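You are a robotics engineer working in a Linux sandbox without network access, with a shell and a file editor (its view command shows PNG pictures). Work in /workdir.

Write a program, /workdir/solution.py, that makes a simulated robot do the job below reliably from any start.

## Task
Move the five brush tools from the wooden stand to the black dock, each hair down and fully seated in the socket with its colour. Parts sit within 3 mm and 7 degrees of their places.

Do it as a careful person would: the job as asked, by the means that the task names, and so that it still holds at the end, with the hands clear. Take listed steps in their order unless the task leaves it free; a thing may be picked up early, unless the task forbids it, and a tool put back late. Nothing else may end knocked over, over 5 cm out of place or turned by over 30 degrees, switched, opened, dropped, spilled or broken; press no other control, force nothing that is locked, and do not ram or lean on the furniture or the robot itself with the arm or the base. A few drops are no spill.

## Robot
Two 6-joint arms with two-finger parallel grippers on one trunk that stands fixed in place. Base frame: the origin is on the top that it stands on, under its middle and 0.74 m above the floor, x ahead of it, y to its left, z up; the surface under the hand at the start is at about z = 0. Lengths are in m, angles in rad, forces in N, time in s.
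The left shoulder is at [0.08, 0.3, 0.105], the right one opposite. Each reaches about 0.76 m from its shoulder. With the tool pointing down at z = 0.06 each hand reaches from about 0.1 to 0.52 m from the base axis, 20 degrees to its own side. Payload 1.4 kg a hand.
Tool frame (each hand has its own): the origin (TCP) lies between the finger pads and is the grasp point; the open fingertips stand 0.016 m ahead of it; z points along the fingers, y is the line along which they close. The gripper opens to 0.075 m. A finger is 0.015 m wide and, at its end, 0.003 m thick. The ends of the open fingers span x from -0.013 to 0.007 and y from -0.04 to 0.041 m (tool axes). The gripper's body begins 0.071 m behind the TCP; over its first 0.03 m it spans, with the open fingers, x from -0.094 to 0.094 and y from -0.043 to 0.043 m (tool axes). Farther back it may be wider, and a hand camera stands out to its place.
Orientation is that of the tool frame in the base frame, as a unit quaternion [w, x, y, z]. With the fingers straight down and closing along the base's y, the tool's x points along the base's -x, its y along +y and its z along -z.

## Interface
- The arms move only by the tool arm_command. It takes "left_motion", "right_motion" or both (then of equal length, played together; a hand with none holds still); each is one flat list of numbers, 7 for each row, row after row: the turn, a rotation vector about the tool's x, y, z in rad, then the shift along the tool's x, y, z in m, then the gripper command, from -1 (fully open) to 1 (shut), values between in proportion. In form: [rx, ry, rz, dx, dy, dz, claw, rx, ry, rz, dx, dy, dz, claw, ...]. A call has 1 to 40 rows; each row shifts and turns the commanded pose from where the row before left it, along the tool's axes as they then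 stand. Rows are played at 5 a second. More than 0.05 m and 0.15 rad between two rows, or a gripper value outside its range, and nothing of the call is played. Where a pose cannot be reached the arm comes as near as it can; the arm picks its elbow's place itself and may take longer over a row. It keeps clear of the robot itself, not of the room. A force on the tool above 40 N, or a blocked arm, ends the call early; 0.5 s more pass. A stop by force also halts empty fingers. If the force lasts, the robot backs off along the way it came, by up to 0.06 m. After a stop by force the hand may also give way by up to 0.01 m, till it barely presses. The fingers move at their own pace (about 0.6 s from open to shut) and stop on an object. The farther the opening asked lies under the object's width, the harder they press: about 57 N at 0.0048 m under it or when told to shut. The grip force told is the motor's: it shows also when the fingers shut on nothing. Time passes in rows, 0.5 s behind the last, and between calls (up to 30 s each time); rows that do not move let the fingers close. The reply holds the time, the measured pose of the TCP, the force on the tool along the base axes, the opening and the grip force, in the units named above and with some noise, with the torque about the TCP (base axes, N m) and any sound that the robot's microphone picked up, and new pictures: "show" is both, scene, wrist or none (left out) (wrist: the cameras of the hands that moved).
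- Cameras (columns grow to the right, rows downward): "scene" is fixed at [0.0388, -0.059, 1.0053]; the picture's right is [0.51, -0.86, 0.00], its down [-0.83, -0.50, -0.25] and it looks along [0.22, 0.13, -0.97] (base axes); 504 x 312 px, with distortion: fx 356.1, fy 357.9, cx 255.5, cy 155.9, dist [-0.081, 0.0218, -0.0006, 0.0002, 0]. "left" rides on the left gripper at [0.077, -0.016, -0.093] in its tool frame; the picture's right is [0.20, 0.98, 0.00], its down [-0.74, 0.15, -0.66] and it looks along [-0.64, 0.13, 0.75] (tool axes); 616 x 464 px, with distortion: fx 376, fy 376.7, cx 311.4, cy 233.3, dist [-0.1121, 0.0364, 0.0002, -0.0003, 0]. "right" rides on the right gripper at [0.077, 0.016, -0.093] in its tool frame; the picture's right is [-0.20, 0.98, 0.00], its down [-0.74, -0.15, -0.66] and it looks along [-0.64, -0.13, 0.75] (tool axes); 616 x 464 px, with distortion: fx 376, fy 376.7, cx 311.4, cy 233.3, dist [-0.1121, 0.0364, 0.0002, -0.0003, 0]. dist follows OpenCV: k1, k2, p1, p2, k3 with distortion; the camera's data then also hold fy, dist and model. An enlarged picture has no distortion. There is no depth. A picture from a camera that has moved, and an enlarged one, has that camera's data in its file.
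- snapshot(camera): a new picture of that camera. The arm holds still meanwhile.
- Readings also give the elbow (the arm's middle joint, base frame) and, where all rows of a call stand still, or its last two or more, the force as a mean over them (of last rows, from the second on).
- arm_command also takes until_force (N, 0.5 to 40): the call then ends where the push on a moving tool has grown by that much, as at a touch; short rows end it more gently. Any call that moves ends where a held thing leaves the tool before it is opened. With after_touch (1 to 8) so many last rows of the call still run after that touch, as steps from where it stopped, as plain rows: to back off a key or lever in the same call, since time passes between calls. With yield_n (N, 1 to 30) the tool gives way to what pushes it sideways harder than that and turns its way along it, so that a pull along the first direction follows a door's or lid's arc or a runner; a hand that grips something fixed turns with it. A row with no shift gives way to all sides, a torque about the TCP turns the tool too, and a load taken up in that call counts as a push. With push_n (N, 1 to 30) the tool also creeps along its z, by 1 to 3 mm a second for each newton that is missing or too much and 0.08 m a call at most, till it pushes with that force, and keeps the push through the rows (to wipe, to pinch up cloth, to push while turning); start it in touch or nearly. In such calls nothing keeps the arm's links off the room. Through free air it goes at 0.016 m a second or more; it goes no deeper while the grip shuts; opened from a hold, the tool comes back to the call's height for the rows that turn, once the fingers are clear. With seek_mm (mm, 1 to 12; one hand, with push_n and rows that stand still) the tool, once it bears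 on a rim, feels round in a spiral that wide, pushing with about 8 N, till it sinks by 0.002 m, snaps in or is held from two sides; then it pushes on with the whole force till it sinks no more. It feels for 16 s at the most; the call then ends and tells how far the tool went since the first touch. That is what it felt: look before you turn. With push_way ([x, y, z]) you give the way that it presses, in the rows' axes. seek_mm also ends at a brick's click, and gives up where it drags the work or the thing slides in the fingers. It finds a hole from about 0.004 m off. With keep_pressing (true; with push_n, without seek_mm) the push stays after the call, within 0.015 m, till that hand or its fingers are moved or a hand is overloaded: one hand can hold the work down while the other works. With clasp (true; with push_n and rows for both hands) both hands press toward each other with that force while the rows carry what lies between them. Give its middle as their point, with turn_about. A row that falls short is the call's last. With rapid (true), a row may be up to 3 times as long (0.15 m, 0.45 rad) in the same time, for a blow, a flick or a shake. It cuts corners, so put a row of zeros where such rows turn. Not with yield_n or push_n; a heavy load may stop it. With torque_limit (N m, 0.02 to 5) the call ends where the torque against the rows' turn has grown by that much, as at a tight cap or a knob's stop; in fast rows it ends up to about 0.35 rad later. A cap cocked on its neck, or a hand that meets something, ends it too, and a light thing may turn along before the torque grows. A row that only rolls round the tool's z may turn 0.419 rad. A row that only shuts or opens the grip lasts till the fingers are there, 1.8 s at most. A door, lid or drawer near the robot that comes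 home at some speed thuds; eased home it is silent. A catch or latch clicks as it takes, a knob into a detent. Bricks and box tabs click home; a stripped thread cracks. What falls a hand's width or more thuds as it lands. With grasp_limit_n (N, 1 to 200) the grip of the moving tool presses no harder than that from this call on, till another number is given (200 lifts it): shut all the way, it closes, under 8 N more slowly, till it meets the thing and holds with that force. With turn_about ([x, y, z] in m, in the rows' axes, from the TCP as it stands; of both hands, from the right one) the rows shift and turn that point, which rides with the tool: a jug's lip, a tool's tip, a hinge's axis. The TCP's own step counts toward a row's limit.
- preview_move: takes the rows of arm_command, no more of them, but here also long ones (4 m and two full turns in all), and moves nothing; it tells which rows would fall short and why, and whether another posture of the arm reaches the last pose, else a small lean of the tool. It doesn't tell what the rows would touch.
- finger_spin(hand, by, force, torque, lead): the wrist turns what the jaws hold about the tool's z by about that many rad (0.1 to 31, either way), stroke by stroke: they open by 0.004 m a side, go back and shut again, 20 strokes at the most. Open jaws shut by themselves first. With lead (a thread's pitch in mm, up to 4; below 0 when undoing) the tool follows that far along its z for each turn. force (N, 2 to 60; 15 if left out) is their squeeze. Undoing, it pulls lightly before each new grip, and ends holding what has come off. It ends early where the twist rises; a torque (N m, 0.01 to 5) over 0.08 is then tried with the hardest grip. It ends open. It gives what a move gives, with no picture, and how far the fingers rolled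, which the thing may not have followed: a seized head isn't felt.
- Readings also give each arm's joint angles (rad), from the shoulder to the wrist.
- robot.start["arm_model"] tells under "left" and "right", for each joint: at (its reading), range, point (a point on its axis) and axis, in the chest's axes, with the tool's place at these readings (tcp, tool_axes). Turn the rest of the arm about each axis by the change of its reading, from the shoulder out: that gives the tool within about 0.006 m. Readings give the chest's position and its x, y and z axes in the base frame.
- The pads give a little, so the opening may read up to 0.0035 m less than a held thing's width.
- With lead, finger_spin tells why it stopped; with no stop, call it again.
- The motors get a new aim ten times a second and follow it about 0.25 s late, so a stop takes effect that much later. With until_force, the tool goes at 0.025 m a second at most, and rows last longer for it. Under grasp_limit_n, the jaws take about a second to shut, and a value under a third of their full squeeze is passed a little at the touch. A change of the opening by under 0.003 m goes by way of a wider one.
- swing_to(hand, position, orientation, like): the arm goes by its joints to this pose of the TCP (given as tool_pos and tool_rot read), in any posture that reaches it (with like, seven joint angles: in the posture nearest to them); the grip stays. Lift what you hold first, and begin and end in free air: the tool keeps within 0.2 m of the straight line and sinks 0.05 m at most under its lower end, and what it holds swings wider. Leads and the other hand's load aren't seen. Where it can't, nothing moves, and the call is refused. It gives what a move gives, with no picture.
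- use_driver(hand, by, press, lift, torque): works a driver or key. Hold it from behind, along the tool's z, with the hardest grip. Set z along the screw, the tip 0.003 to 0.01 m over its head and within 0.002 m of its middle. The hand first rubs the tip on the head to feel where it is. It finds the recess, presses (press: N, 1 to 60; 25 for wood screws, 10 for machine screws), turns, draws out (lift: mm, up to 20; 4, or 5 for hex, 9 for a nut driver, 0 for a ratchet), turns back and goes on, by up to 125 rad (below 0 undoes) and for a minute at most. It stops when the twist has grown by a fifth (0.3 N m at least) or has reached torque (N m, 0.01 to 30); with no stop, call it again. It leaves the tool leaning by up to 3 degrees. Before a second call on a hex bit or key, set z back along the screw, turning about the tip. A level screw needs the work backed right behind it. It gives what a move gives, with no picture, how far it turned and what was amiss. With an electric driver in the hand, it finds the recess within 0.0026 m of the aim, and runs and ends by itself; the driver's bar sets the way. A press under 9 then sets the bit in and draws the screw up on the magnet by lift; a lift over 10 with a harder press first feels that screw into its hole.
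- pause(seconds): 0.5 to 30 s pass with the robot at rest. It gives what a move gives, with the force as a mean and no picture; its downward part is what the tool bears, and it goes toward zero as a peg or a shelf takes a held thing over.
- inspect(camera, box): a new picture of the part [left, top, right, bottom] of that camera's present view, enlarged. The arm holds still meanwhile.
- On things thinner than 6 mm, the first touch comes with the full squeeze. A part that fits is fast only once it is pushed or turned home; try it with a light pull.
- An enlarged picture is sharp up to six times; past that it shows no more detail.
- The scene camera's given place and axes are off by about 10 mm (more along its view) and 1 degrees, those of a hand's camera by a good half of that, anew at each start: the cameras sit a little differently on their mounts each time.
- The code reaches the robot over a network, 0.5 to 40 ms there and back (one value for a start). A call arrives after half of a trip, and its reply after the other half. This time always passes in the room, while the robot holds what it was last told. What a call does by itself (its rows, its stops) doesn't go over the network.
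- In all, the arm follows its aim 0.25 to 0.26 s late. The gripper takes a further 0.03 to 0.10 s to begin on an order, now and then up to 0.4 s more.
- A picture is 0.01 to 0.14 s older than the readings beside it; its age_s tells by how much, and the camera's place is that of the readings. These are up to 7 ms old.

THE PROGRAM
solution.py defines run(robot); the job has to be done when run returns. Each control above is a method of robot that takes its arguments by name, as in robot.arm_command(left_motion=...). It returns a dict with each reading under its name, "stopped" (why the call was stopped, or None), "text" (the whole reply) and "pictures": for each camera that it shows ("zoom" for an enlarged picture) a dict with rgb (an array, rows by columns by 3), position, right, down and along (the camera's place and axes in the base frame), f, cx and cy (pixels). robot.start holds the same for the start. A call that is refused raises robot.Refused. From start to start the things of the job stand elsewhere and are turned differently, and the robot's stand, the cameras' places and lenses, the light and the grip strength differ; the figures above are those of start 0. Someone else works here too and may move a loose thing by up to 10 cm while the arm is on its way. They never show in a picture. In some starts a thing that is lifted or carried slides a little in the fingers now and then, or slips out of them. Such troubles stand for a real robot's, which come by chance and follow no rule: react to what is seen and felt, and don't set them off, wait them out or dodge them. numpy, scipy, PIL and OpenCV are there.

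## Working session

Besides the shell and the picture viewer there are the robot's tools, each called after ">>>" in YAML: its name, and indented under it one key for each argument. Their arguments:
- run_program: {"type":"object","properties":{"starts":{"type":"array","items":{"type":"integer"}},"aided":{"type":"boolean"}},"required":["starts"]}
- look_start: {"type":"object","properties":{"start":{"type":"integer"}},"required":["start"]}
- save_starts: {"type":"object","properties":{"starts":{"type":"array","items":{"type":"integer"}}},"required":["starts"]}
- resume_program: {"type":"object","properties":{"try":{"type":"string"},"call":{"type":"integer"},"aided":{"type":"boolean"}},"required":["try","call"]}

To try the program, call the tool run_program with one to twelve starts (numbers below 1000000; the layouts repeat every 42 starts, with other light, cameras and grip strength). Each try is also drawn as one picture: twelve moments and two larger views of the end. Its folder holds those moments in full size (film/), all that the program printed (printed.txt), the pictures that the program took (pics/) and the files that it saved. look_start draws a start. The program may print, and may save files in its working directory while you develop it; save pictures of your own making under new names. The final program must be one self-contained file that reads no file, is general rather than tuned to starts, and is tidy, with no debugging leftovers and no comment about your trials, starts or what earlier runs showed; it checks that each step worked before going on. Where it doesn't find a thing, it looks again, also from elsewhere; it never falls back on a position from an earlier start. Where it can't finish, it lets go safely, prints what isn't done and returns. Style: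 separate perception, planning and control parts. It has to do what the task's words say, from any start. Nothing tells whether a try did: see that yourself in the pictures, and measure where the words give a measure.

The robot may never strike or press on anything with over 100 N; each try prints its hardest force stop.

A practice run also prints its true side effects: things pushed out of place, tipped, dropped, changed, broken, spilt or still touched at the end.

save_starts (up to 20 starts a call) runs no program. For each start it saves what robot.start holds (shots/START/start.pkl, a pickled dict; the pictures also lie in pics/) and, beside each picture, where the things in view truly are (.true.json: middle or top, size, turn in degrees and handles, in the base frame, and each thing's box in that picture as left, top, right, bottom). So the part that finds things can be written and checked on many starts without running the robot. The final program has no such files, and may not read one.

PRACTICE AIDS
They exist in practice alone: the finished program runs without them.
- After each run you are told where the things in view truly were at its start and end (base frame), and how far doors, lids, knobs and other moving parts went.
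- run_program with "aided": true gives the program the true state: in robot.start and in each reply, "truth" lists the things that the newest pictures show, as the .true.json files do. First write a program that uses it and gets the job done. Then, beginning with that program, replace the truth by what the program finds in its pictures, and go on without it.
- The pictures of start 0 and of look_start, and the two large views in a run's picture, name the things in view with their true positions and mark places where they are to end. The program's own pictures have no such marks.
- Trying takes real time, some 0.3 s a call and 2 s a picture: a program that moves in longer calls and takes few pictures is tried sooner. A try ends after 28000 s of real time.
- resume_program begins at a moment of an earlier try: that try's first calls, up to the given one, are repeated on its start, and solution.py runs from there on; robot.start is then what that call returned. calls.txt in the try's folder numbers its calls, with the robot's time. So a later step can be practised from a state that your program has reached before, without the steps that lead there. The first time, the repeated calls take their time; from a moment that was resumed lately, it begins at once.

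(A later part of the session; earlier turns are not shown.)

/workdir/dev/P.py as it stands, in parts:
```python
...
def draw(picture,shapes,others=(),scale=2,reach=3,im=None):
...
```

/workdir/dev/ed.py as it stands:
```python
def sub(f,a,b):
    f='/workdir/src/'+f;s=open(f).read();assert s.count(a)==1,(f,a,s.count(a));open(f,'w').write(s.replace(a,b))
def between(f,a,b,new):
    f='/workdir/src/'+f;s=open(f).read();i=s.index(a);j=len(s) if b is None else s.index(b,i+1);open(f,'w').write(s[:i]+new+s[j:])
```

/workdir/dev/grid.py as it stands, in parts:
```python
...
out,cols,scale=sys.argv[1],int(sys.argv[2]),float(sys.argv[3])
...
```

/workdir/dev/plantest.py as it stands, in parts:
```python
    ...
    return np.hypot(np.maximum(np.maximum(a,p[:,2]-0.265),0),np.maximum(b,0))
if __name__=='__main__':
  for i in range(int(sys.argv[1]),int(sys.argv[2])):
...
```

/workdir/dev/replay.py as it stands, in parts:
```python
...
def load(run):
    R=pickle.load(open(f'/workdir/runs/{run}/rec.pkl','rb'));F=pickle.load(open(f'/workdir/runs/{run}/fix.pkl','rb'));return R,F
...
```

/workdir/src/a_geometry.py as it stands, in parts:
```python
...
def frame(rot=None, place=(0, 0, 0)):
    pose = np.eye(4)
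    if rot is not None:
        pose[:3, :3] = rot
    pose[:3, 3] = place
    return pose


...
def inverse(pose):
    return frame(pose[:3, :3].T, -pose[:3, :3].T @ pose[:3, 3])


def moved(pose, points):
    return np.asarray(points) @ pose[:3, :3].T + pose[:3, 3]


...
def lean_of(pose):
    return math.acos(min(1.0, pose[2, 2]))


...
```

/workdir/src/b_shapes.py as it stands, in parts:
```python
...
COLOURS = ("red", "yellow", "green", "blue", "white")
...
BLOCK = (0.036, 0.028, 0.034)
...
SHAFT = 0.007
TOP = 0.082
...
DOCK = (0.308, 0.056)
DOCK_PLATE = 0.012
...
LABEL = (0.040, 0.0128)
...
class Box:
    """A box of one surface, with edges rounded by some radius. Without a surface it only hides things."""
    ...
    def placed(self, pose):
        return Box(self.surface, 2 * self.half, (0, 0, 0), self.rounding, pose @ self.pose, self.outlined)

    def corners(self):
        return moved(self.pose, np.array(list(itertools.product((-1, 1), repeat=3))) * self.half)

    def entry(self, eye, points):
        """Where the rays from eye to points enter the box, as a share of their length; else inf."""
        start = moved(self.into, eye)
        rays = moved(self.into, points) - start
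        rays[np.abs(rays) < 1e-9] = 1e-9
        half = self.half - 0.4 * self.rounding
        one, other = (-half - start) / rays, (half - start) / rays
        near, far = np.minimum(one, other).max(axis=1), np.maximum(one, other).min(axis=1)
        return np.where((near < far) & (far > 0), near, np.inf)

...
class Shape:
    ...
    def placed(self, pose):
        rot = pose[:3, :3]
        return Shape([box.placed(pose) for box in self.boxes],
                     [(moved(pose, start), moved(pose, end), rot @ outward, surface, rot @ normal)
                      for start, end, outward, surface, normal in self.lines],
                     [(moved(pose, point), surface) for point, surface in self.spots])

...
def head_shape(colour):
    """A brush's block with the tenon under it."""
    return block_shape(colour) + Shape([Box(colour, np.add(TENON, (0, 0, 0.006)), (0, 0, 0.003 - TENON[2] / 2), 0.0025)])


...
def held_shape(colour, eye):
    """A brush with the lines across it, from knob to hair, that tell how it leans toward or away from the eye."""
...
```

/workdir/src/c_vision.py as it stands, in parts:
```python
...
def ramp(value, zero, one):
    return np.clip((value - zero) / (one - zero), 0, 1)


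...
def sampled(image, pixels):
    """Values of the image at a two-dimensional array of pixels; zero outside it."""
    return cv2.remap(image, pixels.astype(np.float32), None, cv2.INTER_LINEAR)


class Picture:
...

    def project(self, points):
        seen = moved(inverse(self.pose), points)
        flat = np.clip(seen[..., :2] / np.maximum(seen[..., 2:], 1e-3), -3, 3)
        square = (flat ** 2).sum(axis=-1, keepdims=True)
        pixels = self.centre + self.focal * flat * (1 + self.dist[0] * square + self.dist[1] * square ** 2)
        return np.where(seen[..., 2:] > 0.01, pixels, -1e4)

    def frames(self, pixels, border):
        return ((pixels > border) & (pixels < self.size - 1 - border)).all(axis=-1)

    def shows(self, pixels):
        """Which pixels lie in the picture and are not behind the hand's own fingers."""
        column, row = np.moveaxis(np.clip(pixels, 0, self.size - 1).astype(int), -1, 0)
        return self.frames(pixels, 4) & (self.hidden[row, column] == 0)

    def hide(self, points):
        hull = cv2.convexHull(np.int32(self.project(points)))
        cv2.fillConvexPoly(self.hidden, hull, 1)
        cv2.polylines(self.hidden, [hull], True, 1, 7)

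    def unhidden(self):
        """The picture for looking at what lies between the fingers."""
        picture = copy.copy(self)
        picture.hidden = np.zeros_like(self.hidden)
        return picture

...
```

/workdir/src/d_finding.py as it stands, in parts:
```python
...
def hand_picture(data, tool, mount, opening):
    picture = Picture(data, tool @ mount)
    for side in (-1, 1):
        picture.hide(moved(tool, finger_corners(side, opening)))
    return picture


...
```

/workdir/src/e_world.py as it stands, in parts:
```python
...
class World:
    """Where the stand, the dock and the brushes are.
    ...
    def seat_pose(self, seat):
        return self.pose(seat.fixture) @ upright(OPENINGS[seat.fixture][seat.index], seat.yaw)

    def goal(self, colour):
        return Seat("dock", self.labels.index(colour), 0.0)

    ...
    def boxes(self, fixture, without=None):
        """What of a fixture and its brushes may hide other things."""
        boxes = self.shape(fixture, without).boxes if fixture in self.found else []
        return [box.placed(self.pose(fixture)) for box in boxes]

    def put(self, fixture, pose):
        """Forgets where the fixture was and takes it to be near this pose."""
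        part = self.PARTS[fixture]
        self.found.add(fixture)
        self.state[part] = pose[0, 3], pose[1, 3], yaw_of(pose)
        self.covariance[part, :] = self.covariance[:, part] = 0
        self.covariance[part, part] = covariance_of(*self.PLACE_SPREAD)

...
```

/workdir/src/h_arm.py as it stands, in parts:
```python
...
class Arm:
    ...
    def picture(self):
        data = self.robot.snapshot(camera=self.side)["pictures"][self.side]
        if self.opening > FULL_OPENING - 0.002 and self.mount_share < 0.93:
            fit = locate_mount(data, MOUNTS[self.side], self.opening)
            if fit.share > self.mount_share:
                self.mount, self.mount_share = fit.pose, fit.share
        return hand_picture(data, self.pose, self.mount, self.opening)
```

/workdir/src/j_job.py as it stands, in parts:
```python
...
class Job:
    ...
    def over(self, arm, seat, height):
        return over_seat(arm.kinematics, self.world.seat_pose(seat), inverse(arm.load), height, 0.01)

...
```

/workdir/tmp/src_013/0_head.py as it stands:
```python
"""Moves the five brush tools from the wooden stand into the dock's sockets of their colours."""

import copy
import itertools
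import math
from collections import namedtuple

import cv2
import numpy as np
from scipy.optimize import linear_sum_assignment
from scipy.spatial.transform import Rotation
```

View /workdir/tmp/g.png

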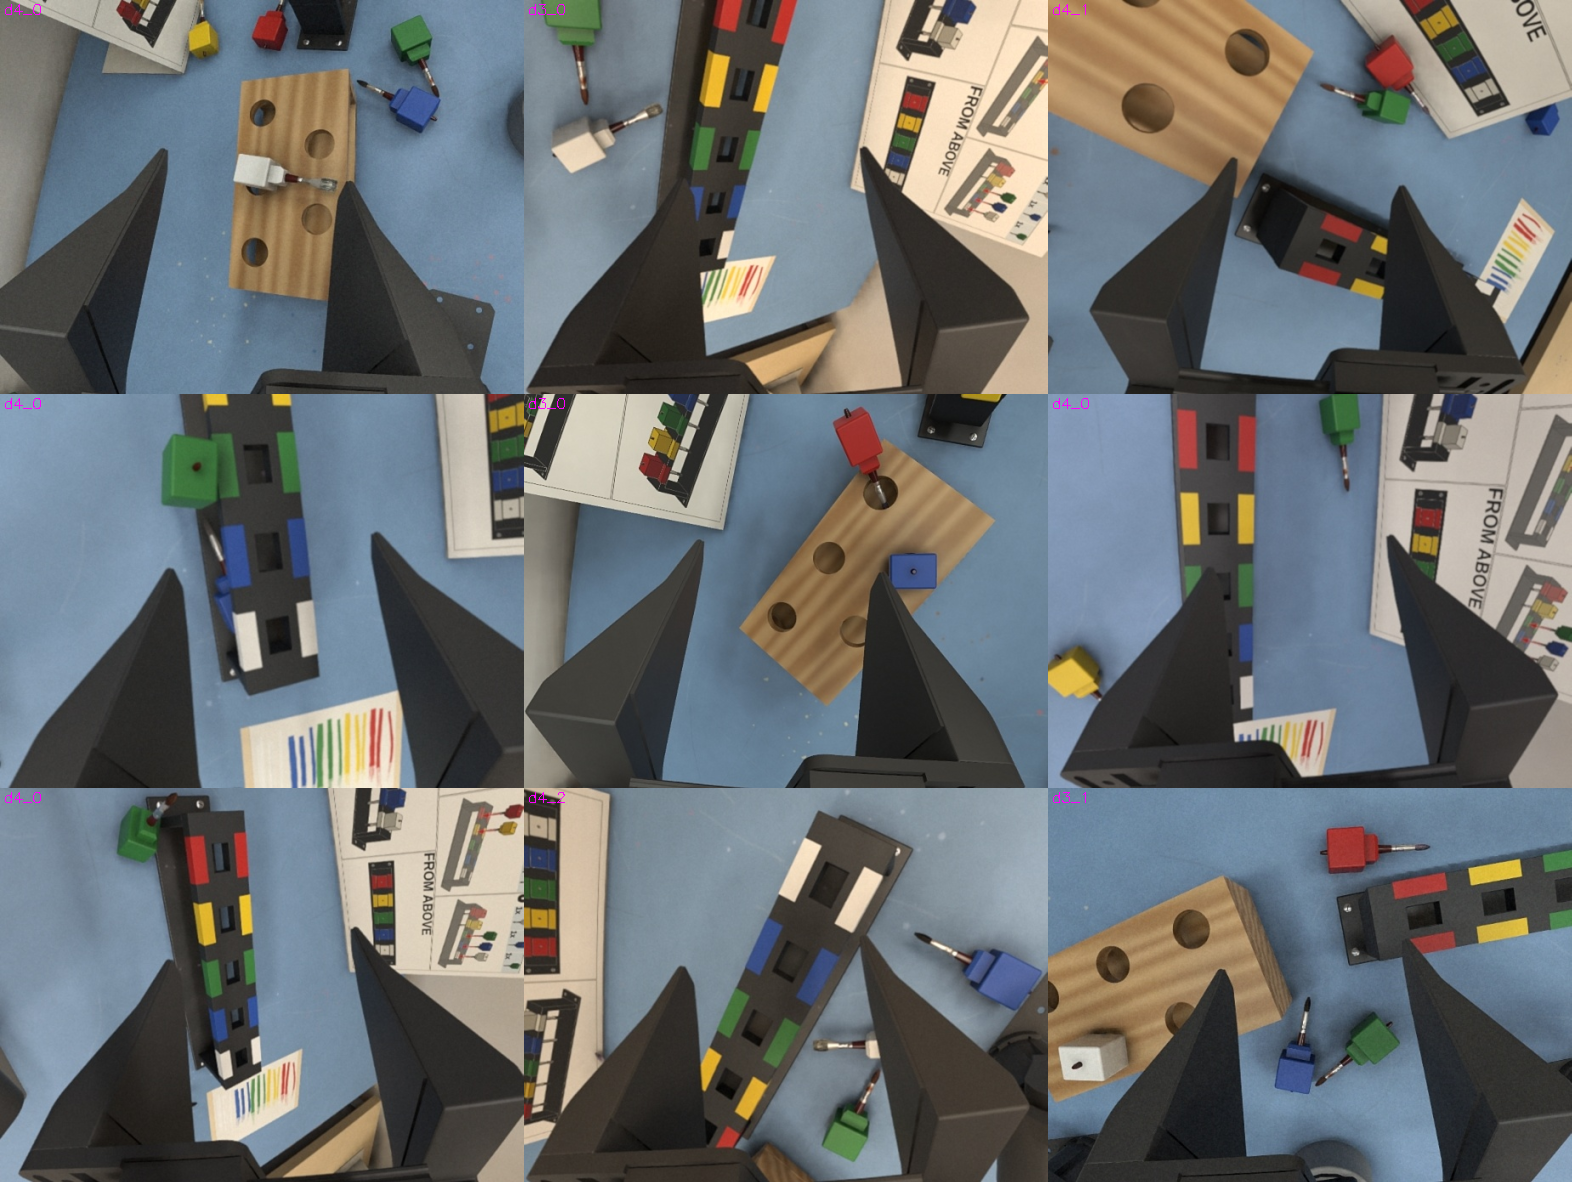

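```bash
cd /workdir/dev; python3 - <<'E'
from ed import *
sub('b_shapes.py','near, far = np.minimum(one, other).max(axis=1), np.maximum(one, other).min(axis=1)','near, far = np.minimum(one, other).max(axis=-1), np.maximum(one, other).min(axis=-1)')
sub('c_vision.py','''    def frames(self, pixels, border):''','''    def rays(self, pixels):
        """Unit vectors from the eye through the pixels."""
        flat = bent = (pixels - self.centre) / self.focal
        for _ in range(5):
            flat = bent / self.bending(flat)
        rays = np.c_[flat, np.ones(len(flat))] @ self.pose[:3, :3].T
        return rays / np.linalg.norm(rays, axis=1, keepdims=True)

    def frames(self, pixels, border):''')
sub('c_vision.py','''        square = (flat ** 2).sum(axis=-1, keepdims=True)
        pixels = self.centre + self.focal * flat * (1 + self.dist[0] * square + self.dist[1] * square ** 2)
        return np.where(seen[..., 2:] > 0.01, pixels, -1e4)
''','''        return np.where(seen[..., 2:] > 0.01, self.centre + self.focal * flat * self.bending(flat), -1e4)
''')
sub('c_vision.py','''    def project(self, points):''','''    def bending(self, flat):
        square = (flat ** 2).sum(axis=-1, keepdims=True)
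        return 1 + self.dist[0] * square + self.dist[1] * square ** 2

    def project(self, points):''')
open('/workdir/src/d_lost.py','w').write('''# ---------------------------------------------------------------- perception: finding a fallen brush

BLOCK_MIDDLE = np.array([0, 0, BLOCK[2] / 2])


class Patch:
    """A patch of one colour in a picture, and how well brushes at given poses would explain it."""

    def __init__(self, picture, colour, mask, others):
        self.picture, self.boxes = picture, head_shape(colour).boxes
        left, top, width, height = cv2.boundingRect(np.uint8(mask))
        middle, side = np.array([left + width / 2, top + height / 2]), 0.75 * max(width, height)
        pixels = middle + side * np.array(list(itertools.product(np.linspace(-1, 1, 22), repeat=2)))
        pixels = pixels[picture.shows(pixels)]
        self.ray = picture.rays(np.argwhere(mask).mean(axis=0)[None, ::-1])[0]
        self.points = picture.eye + picture.rays(pixels)
        self.filled = sampled(np.float32(mask), pixels[None])[0]
        self.depths = np.min([box.entry(picture.eye, self.points) for box in others], axis=0)

    def scores(self, rots, middles):
        """The overlap of each brush's head with the patch, plus a little if a shaft shows where it should."""
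        eye = self.picture.eye
        eyes, points = ((places - middles[:, None]) @ rots + BLOCK_MIDDLE for places in (eye, self.points))
        covered = np.minimum(*(box.entry(eyes, points) for box in self.boxes)) < self.depths
        overlap = covered @ self.filled / np.maximum(covered, self.filled).sum(axis=1)
        shaft = middles[:, None] - np.linspace(0.034, 0.066, 6)[:, None] * rots[:, None, :, 2]
        across = np.cross(rots[:, :, 2], middles - eye)[:, None]
        across *= SHAFT / np.linalg.norm(across, axis=2, keepdims=True)
        on, left, right = (sampled(self.picture.rgb, self.picture.project(shaft + side * across)) for side in (0, -1, 1))
        contrast = np.minimum(np.linalg.norm(on - left, axis=2), np.linalg.norm(on - right, axis=2))
        return overlap + 0.15 * ramp(contrast, 0.03, 0.15).mean(axis=1)

    def best_pose(self, rots, heights, spread):
        """Narrows down brushes that are turned so, with their blocks at these heights on the patch's ray."""
        random = np.random.default_rng(0)
        middles = self.picture.eye + np.outer((heights - self.picture.eye[2]) / self.ray[2], self.ray)
        for share in (1.0, 0.7, 0.5, 0.3, 0.15):
            best = np.argsort(-self.scores(rots, middles))[:round(40 * share)].repeat(round(15 / share))
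            steps = random.normal(size=(len(best), 6)) * spread * share
            rots, middles = Rotation.from_rotvec(steps[:, :3]).as_matrix() @ rots[best], middles[best] + steps[:, 3:]
        scores = self.scores(rots, middles)
        rot, middle = rots[scores.argmax()], middles[scores.argmax()]
        return scores.max(), frame(rot, middle - rot @ BLOCK_MIDDLE)

    def brush(self):
        """The score and pose of the best brush: flat on the table, flat on a fixture or, less likely, leaning."""
        turns = [(quarter, math.pi / 2, yaw) for quarter in (0, math.pi / 2) for yaw in np.radians(np.arange(0, 360, 4))]
        flat = Rotation.from_euler("zyz", turns).as_matrix()
        heights = np.abs(flat[:, 2, :2]) @ BLOCK[:2] / 2
        options = [self.best_pose(flat, level + heights, (0, 0, 0.1, 0.004, 0.004, 0.0005)) for level in (0, TOP)]
        score, pose = self.best_pose(Rotation.random(2000, 0).as_matrix(), np.linspace(0.02, 0.13, 2000),
                                     (0.15, 0.15, 0.15, 0.004, 0.004, 0.008))
        return max(*options, (score - 0.08, pose), key=lambda option: option[0])


def locate_fallen(picture, colour, labels, others):
    """Scores and poses of what looks like a brush of this colour, best first. Labels are boxes to pass over."""
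    passed = picture.unhidden()
    for box in labels:
        passed.hide(box.corners())
    mask = np.uint8((picture.maps[colour] > 0.5) & (picture.hidden == 0) & (passed.hidden == 0))
    count, patches, stats, middles = cv2.connectedComponentsWithStats(cv2.morphologyEx(mask, cv2.MORPH_OPEN, np.ones((3, 3))))
    found = []
    for index, ray in list(enumerate(picture.rays(middles)))[1:]:
        distance = (picture.eye[2] - BLOCK[1] / 2) / max(1e-3, -ray[2])
        size = math.sqrt(stats[index, cv2.CC_STAT_AREA]) * distance / picture.focal[0]
        if distance < 0.6 and 0.022 < size < 0.11:
            found.append(Patch(picture, colour, patches == index, others).brush())
    return sorted(found, key=lambda option: -option[0])
''')
sub('e_world.py','''    def put(self, fixture, pose):''','''    def label_boxes(self, colour):
        socket = self.seat_pose(self.goal(colour))
        return [Box(None, (*LABEL, DOCK_PLATE), (0, side * (DOCK[1] - LABEL[1]) / 2, -DOCK_PLATE / 2), pose=socket)
                for side in (-1, 1)]

    def put(self, fixture, pose):''')
E
cat > t15.py <<'E'
from P import *
from multiprocessing import Pool
J=[]
for f in sorted(glob.glob('/workdir/runs/016*/drops.pkl')):
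    seen=[]
    for o in pickle.load(open(f,'rb')):
        if o['colour'] not in seen: seen.append(o['colour'])
        for c in seen[-2:] if len(sys.argv)<2 else seen: J.append((f.split('/')[3],o,c))
def one(k):
    run,o,c=J[k];w=World({});w.state=o['state'];w.seats=o['seats'];w.labels=list(COLOURS);w.found={'stand','dock'}
    p=hand_picture(o['data'],o['tool'],o['mount'],o['op']);t0=time.time();oth=w.boxes('stand')+w.boxes('dock')
    F=locate_fallen(p,c,w.label_boxes(c),oth);dt=time.time()-t0;tr=[t for t in o['all'] if t['name'].startswith(c)];out=[]
    for sc,pose in F:
        cen=moved(pose,(0,0,-0.011));d=np.linalg.norm(cen-tr[0]['centre']) if tr else 9
        ok=d<0.03 and abs(np.degrees(lean_of(pose))-tr[0]['tilt'])<20
        out.append((sc,ok,d,round(np.degrees(lean_of(pose)))))
        if sc>0.7 or ok:
            im=draw(p,[held_shape(c,moved(inverse(pose),p.eye)).placed(pose)],oth,1.0);cv2.line(im,*[tuple(np.int32(p.project(moved(pose,(0,0,z))))) for z in(0,-.0635)],(0,255,255),1)
            u,v=np.clip(np.int32(p.project(cen)),90,p.size-90);im=im[v-90:v+90,u-90:u+90].copy();cv2.putText(im,'%d %.2f %s'%(k,sc,'' if ok else 'X'),(2,14),0,.5,(255,0,255),2)
            cv2.imwrite('/workdir/tmp/f_%s_%03d_%d.png'%('ok' if ok else 'bad',k,len(out)),im)
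    vis=bool(tr) and bool(p.shows(p.project(np.array([tr[0]['centre']])))[0])
    return k,run,c,vis,out,dt
if __name__=='__main__':
    R=Pool(2).map(one,range(len(J)),1)
    good=[o for r in R for o in r[4] if o[1]];bad=[o[0] for r in R for o in r[4] if not o[1]]
    print(len(R),'visible',sum(r[3] for r in R),'found',len(good),'scores',np.percentile([g[0] for g in good],[0,10,25,50,100]),'dist',np.percentile([g[2] for g in good],[50,90])*1e3)
    print('bad',len(bad),np.sort(bad)[::-1][:20],'time',np.mean([r[5] for r in R]),max(r[5] for r in R))
    print('missed',[(r[0],r[2][0]) for r in R if r[3] and not any(o[1] for o in r[4])])
E
rm -f ../tmp/f_*; time python3 t15.py; cd ..; ls tmp/f_bad* | wc -l; python3 dev/grid.py tmp/g.png 9 1 $(ls tmp/f_bad* | head -36) $(ls tmp/f_ok* | head -18)
```

```text
162 visible 92 found 77 scores [0.92 0.99 1.03 1.08 1.13] dist [4.32 8.74]
bad 123 [1.07 1.06 1.06 1.05 1.01 1.01 1.   1.   1.   0.99 0.99 0.99 0.98 0.98 0.98 0.98 0.98 0.97 0.97 0.97] time 1.466900011639536 3.7583649158477783
missed [(52, 'w'), (77, 'b'), (79, 'b'), (81, 'g'), (82, 'g'), (83, 'g'), (91, 'y'), (93, 'y'), (95, 'y'), (97, 'r'), (99, 'r'), (100, 'y'), (103, 'b'), (105, 'b'), (145, 'g'), (147, 'g'), (152, 'g'), (154, 'g')]
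98
real	2m2.300s
user	3m54.459s
sys	0m6.283s
```

View /workdir/tmp/g.png

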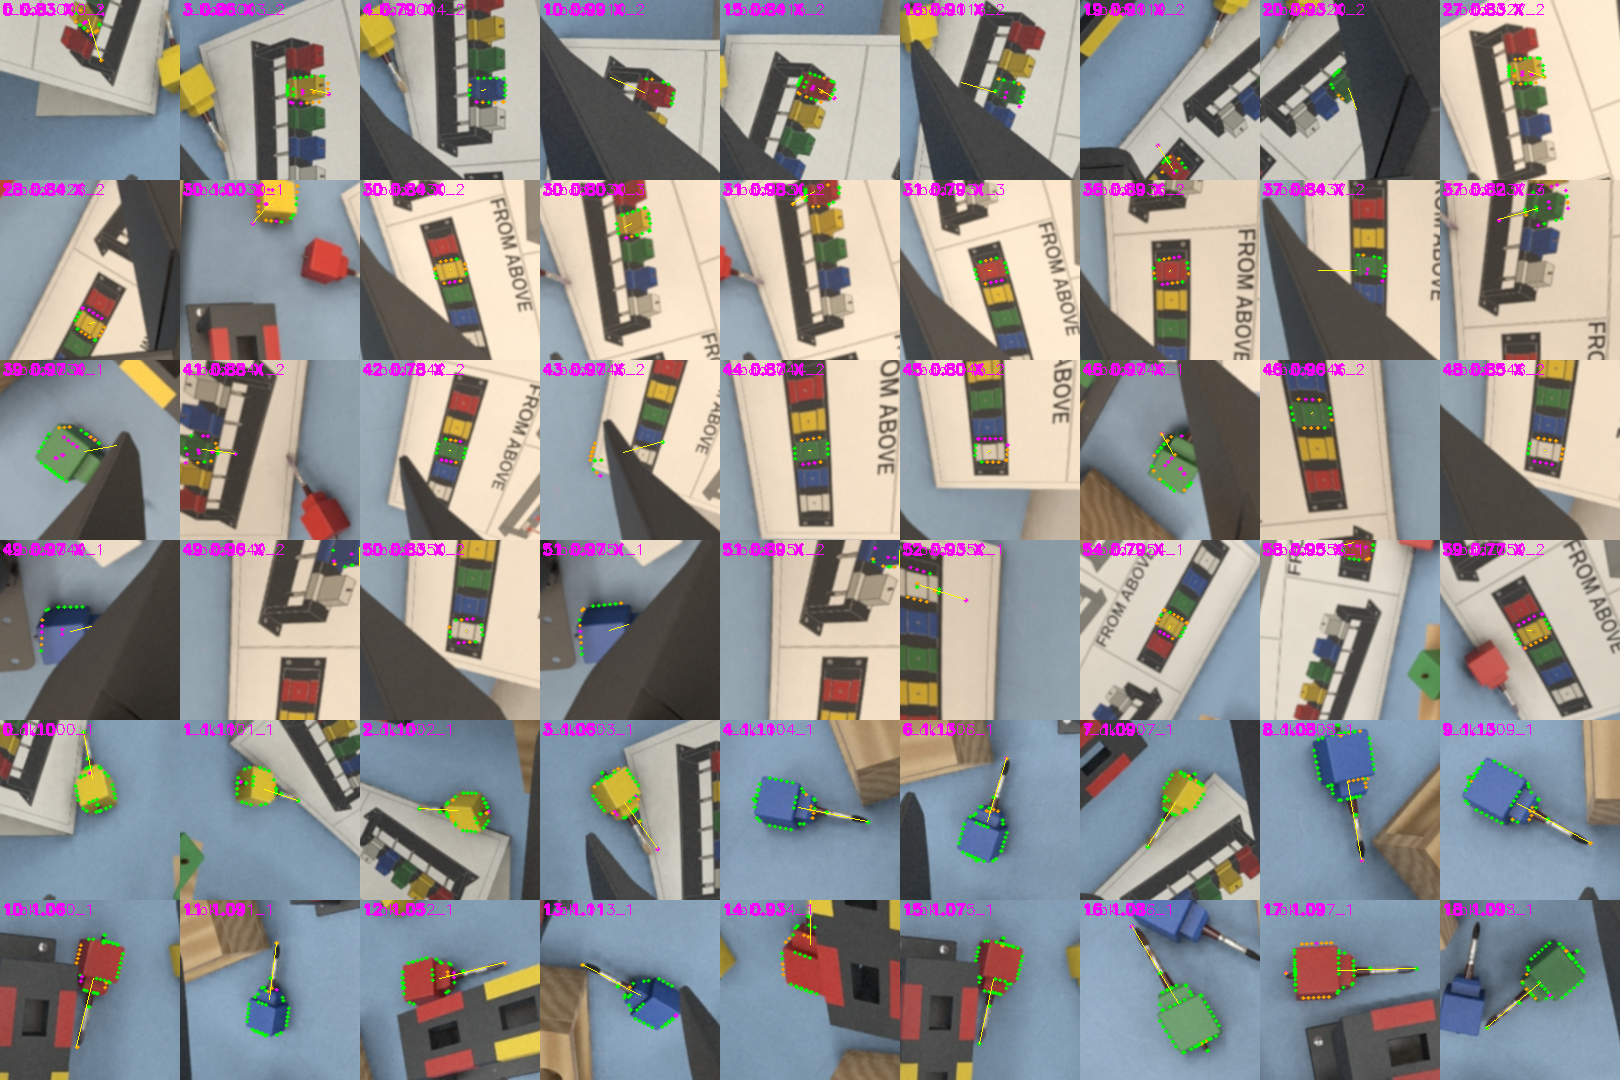

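```bash
cd /workdir; wc -l src/*.py dev/*.py; cat src/0_head.py src/a_geometry.py
```

```text
    13 src/0_head.py
   178 src/a_geometry.py
   210 src/b_shapes.py
   242 src/c_vision.py
    93 src/d_finding.py
    69 src/d_lost.py
   100 src/e_world.py
   131 src/f_planning.py
   104 src/g_paths.py
   133 src/h_arm.py
   136 src/i_lookout.py
   136 src/j_job.py
    21 dev/P.py
     5 dev/cams.py
    10 dev/camstat.py
    29 dev/coarse0.py
     9 dev/coarse1.py
    27 dev/colstat.py
    64 dev/dbg.py
    37 dev/dimfit.py
    24 dev/dims0.py
     4 dev/ed.py
    26 dev/errfit.py
    46 dev/exp1.py
    28 dev/exp_drop.py
    32 dev/feas.py
    12 dev/fingers0.py
    21 dev/fingers1.py
    50 dev/fingers2.py
    12 dev/grid.py
    20 dev/heldset.py
    41 dev/kin.py
    19 dev/lab.py
     5 dev/lay.py
    15 dev/meas1.py
    17 dev/mkset.py
    16 dev/mont.py
    26 dev/plantest.py
    12 dev/rel.py
    38 dev/replay.py
     3 dev/solution_dev.py
    33 dev/survey.py
     6 dev/t1.py
    15 dev/t10.py
    13 dev/t11.py
    21 dev/t12.py
    11 dev/t13.py
    31 dev/t14.py
    28 dev/t15.py
     9 dev/t2.py
     7 dev/t3.py
     7 dev/t4.py
     9 dev/t5.py
    21 dev/t6.py
    17 dev/t7.py
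    10 dev/t8.py
    54 dev/t9.py
    11 dev/vp.py
    13 dev/vp2.py
  2530 total
"""Moves the five brush tools from the wooden stand into the dock's sockets of their colours."""

import contextlib
import copy
import itertools
import math
from collections import namedtuple

import cv2
import numpy as np
from scipy.optimize import linear_sum_assignment
from scipy.spatial.transform import Rotation

# ---------------------------------------------------------------- geometry

def rotation(vector):
    """Rotation matrix of a rotation vector."""
    return cv2.Rodrigues(np.asarray(vector, float))[0]


def rotation_vector(matrix):
    return Rotation.from_matrix(matrix[:3, :3]).as_rotvec()


def frame(rot=None, place=(0, 0, 0)):
    pose = np.eye(4)
    if rot is not None:
        pose[:3, :3] = rot
    pose[:3, 3] = place
    return pose


def upright(place, yaw):
    return frame(rotation([0, 0, yaw]), place)


def inverse(pose):
    return frame(pose[:3, :3].T, -pose[:3, :3].T @ pose[:3, 3])


def moved(pose, points):
    return np.asarray(points) @ pose[:3, :3].T + pose[:3, 3]


def shifted(pose, shift):
    return frame(pose[:3, :3], pose[:3, 3] + shift)


def raised(pose, height):
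    return shifted(pose, [0, 0, height])


def nudged(pose, step):
    """The pose turned by step[:3] and shifted by step[3:], in its own axes."""
    return pose @ frame(rotation(step[:3]), step[3:])


def turned(pose, vector, pivot):
    """The pose turned by a rotation vector in base axes about a point."""
    rot = rotation(vector)
    return frame(rot, pivot - rot @ pivot) @ pose


def offset(start, end):
    """The step that nudges start into end."""
    relative = inverse(start) @ end
    return np.r_[rotation_vector(relative), relative[:3, 3]]


def gap(one, other):
    """Distance and angle between two poses."""
    step = offset(one, other)
    return np.linalg.norm(step[3:]), np.linalg.norm(step[:3])


def yaw_of(pose):
    return math.atan2(pose[1, 0], pose[0, 0])


def lean_of(pose):
    return math.acos(min(1.0, pose[2, 2]))


def wrapped(angle, period=2 * math.pi):
    return (angle + period / 2) % period - period / 2


def hand_pose(place, heading, tilt):
    """Fingers down, leaning by tilt so that they point toward the heading."""
    return frame(rotation([0, 0, heading]) @ rotation([0, -tilt, 0]) @ np.diag([-1.0, 1, -1]), place)


def heading_of(tool):
    """The level direction away from the hand's camera, across the line along which the fingers close."""
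    return np.cross(tool[:3, 1], (0, 0, 1))


class Kinematics:
    """One arm: a base yaw, three parallel pitch joints, a side lean and a roll.

    It truly stands off its readings by self.errors: six of the joints, then a turn and a shift of its base.
    """

    JOINTS = [0, 1, 3, 4, 5, 6]

    def __init__(self, model, chest):
        self.rest = np.array(model["at"])[self.JOINTS]
        self.low, self.high = np.array(model["range"])[self.JOINTS].T
        self.points = np.array(model["point"])[self.JOINTS] + chest
        self.axes = np.array(model["axis"])[self.JOINTS]
        self.axes /= np.linalg.norm(self.axes, axis=1)[:, None]
        self.twists = np.zeros((6, 4, 4))
        self.twists[:, :3, :3] = np.cross(np.eye(3), self.axes[:, None])
        self.twists[:, :3, 3] = np.cross(self.points, self.axes)
        left, _, right = np.linalg.svd(np.array(model["tool_axes"]).T)
        self.tool = frame(left @ right, np.array(model["tcp"]) + chest)
        self.base = self.points[0]
        self.wrist = self.points[5] + self.axes[5] * ((self.points[4] - self.points[5]) @ self.axes[5])
        self.wrist_in_tool = moved(inverse(self.tool), self.wrist)
        self.shoulder = (np.linalg.norm((self.points[1] - self.base)[:2]), self.points[1][2])
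        self.lengths = np.linalg.norm(np.diff([*self.points[1:4], self.wrist], axis=0), axis=1)
        self.signs = np.sign([self.axes[0][2], *self.axes[1:4, 1], self.axes[4][0], -self.axes[5][2]])
        self.zero = self.rest - self.signs * self._angles(self.tool)
        self.calibrate(np.zeros(12))

    def calibrate(self, errors):
        self.errors, self.into = errors, inverse(self.footing(errors))

    def footing(self, errors):
        return shifted(turned(np.eye(4), errors[6:9], self.base), errors[9:])

    def _angles(self, pose):
        wrist = pose[:3, :3] @ self.wrist_in_tool + pose[:3, 3]
        dx, dy = wrist[0] - self.base[0], wrist[1] - self.base[1]
        yaw = math.atan2(dy, dx)
        cos, sin = math.cos(yaw), math.sin(yaw)
        rot = np.array([[cos, sin, 0], [-sin, cos, 0], [0, 0, 1]]) @ pose[:3, :3]
        pitch = math.atan2(rot[0, 2], -rot[2, 2])
        side = math.asin(max(-1.0, min(1.0, rot[1, 2])))
        roll = math.atan2(rot[1, 0], rot[1, 1])
        upper, fore, last = self.lengths
        out = math.hypot(dx, dy) - self.shoulder[0] - last * math.sin(pitch)
        up = wrist[2] - self.shoulder[1] + last * math.cos(pitch)
        bend = (out * out + up * up - upper * upper - fore * fore) / (2 * upper * fore)
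        if abs(bend) > 1:
            return None
        bend = math.acos(bend)
        rise = math.atan2(up, out) + math.atan2(fore * math.sin(bend), upper + fore * math.cos(bend))
        return np.array([yaw, -rise, bend, rise - bend - pitch, side, roll])

    def solve(self, pose):
        """Joint angles of a pose, regardless of their limits; None beyond the arm's length."""
        angles = self._angles(pose)
        return None if angles is None else self.zero + self.signs * angles

    def pose_at(self, joints):
        """The tool's pose at these joint angles, or its poses at many sets of them."""
        pose = np.eye(4)
        for twist, turn in zip(self.twists, (joints - self.rest).T[..., None, None]):
            pose = pose @ (np.eye(4) + np.sin(turn) * twist + (1 - np.cos(turn)) * (twist @ twist))
        return pose @ self.tool

    def true_pose(self, joints, errors=None):
        """Where the tool truly is at these joint readings."""
        errors = self.errors if errors is None else errors
        return self.footing(errors) @ self.pose_at(joints + errors[:6])

    def joints_for(self, pose):
        """What the joints read when the tool truly is at the pose."""
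        joints = self.solve(self.into @ pose)
        return None if joints is None else joints - self.errors[:6]

    def margin(self, pose):
        """How far, in rad, a true pose keeps from the joint limits and from a stretched elbow."""
        joints = self.joints_for(pose)
        if joints is None:
            return -1.0
        bend = (joints[2] + self.errors[2] - self.zero[2]) * self.signs[2]
        return min((joints - self.low).min(), (self.high - joints).min(), (bend - 0.3) / 2.5)

    def bearing(self, point):
        return math.atan2(point[1] - self.base[1], point[0] - self.base[0])

    def within_reach(self, pose, pivot, margin, most):
        """The pose, leaning back toward the arm's base about pivot by as little as gives it this margin."""
        bearing = self.bearing(pivot)
        for lean in np.arange(0, most + 1e-6, 0.015):
            leaning = turned(pose, [lean * math.sin(bearing), -lean * math.cos(bearing), 0], pivot)
            if self.margin(leaning) >= margin:
                return leaning
        return None
```

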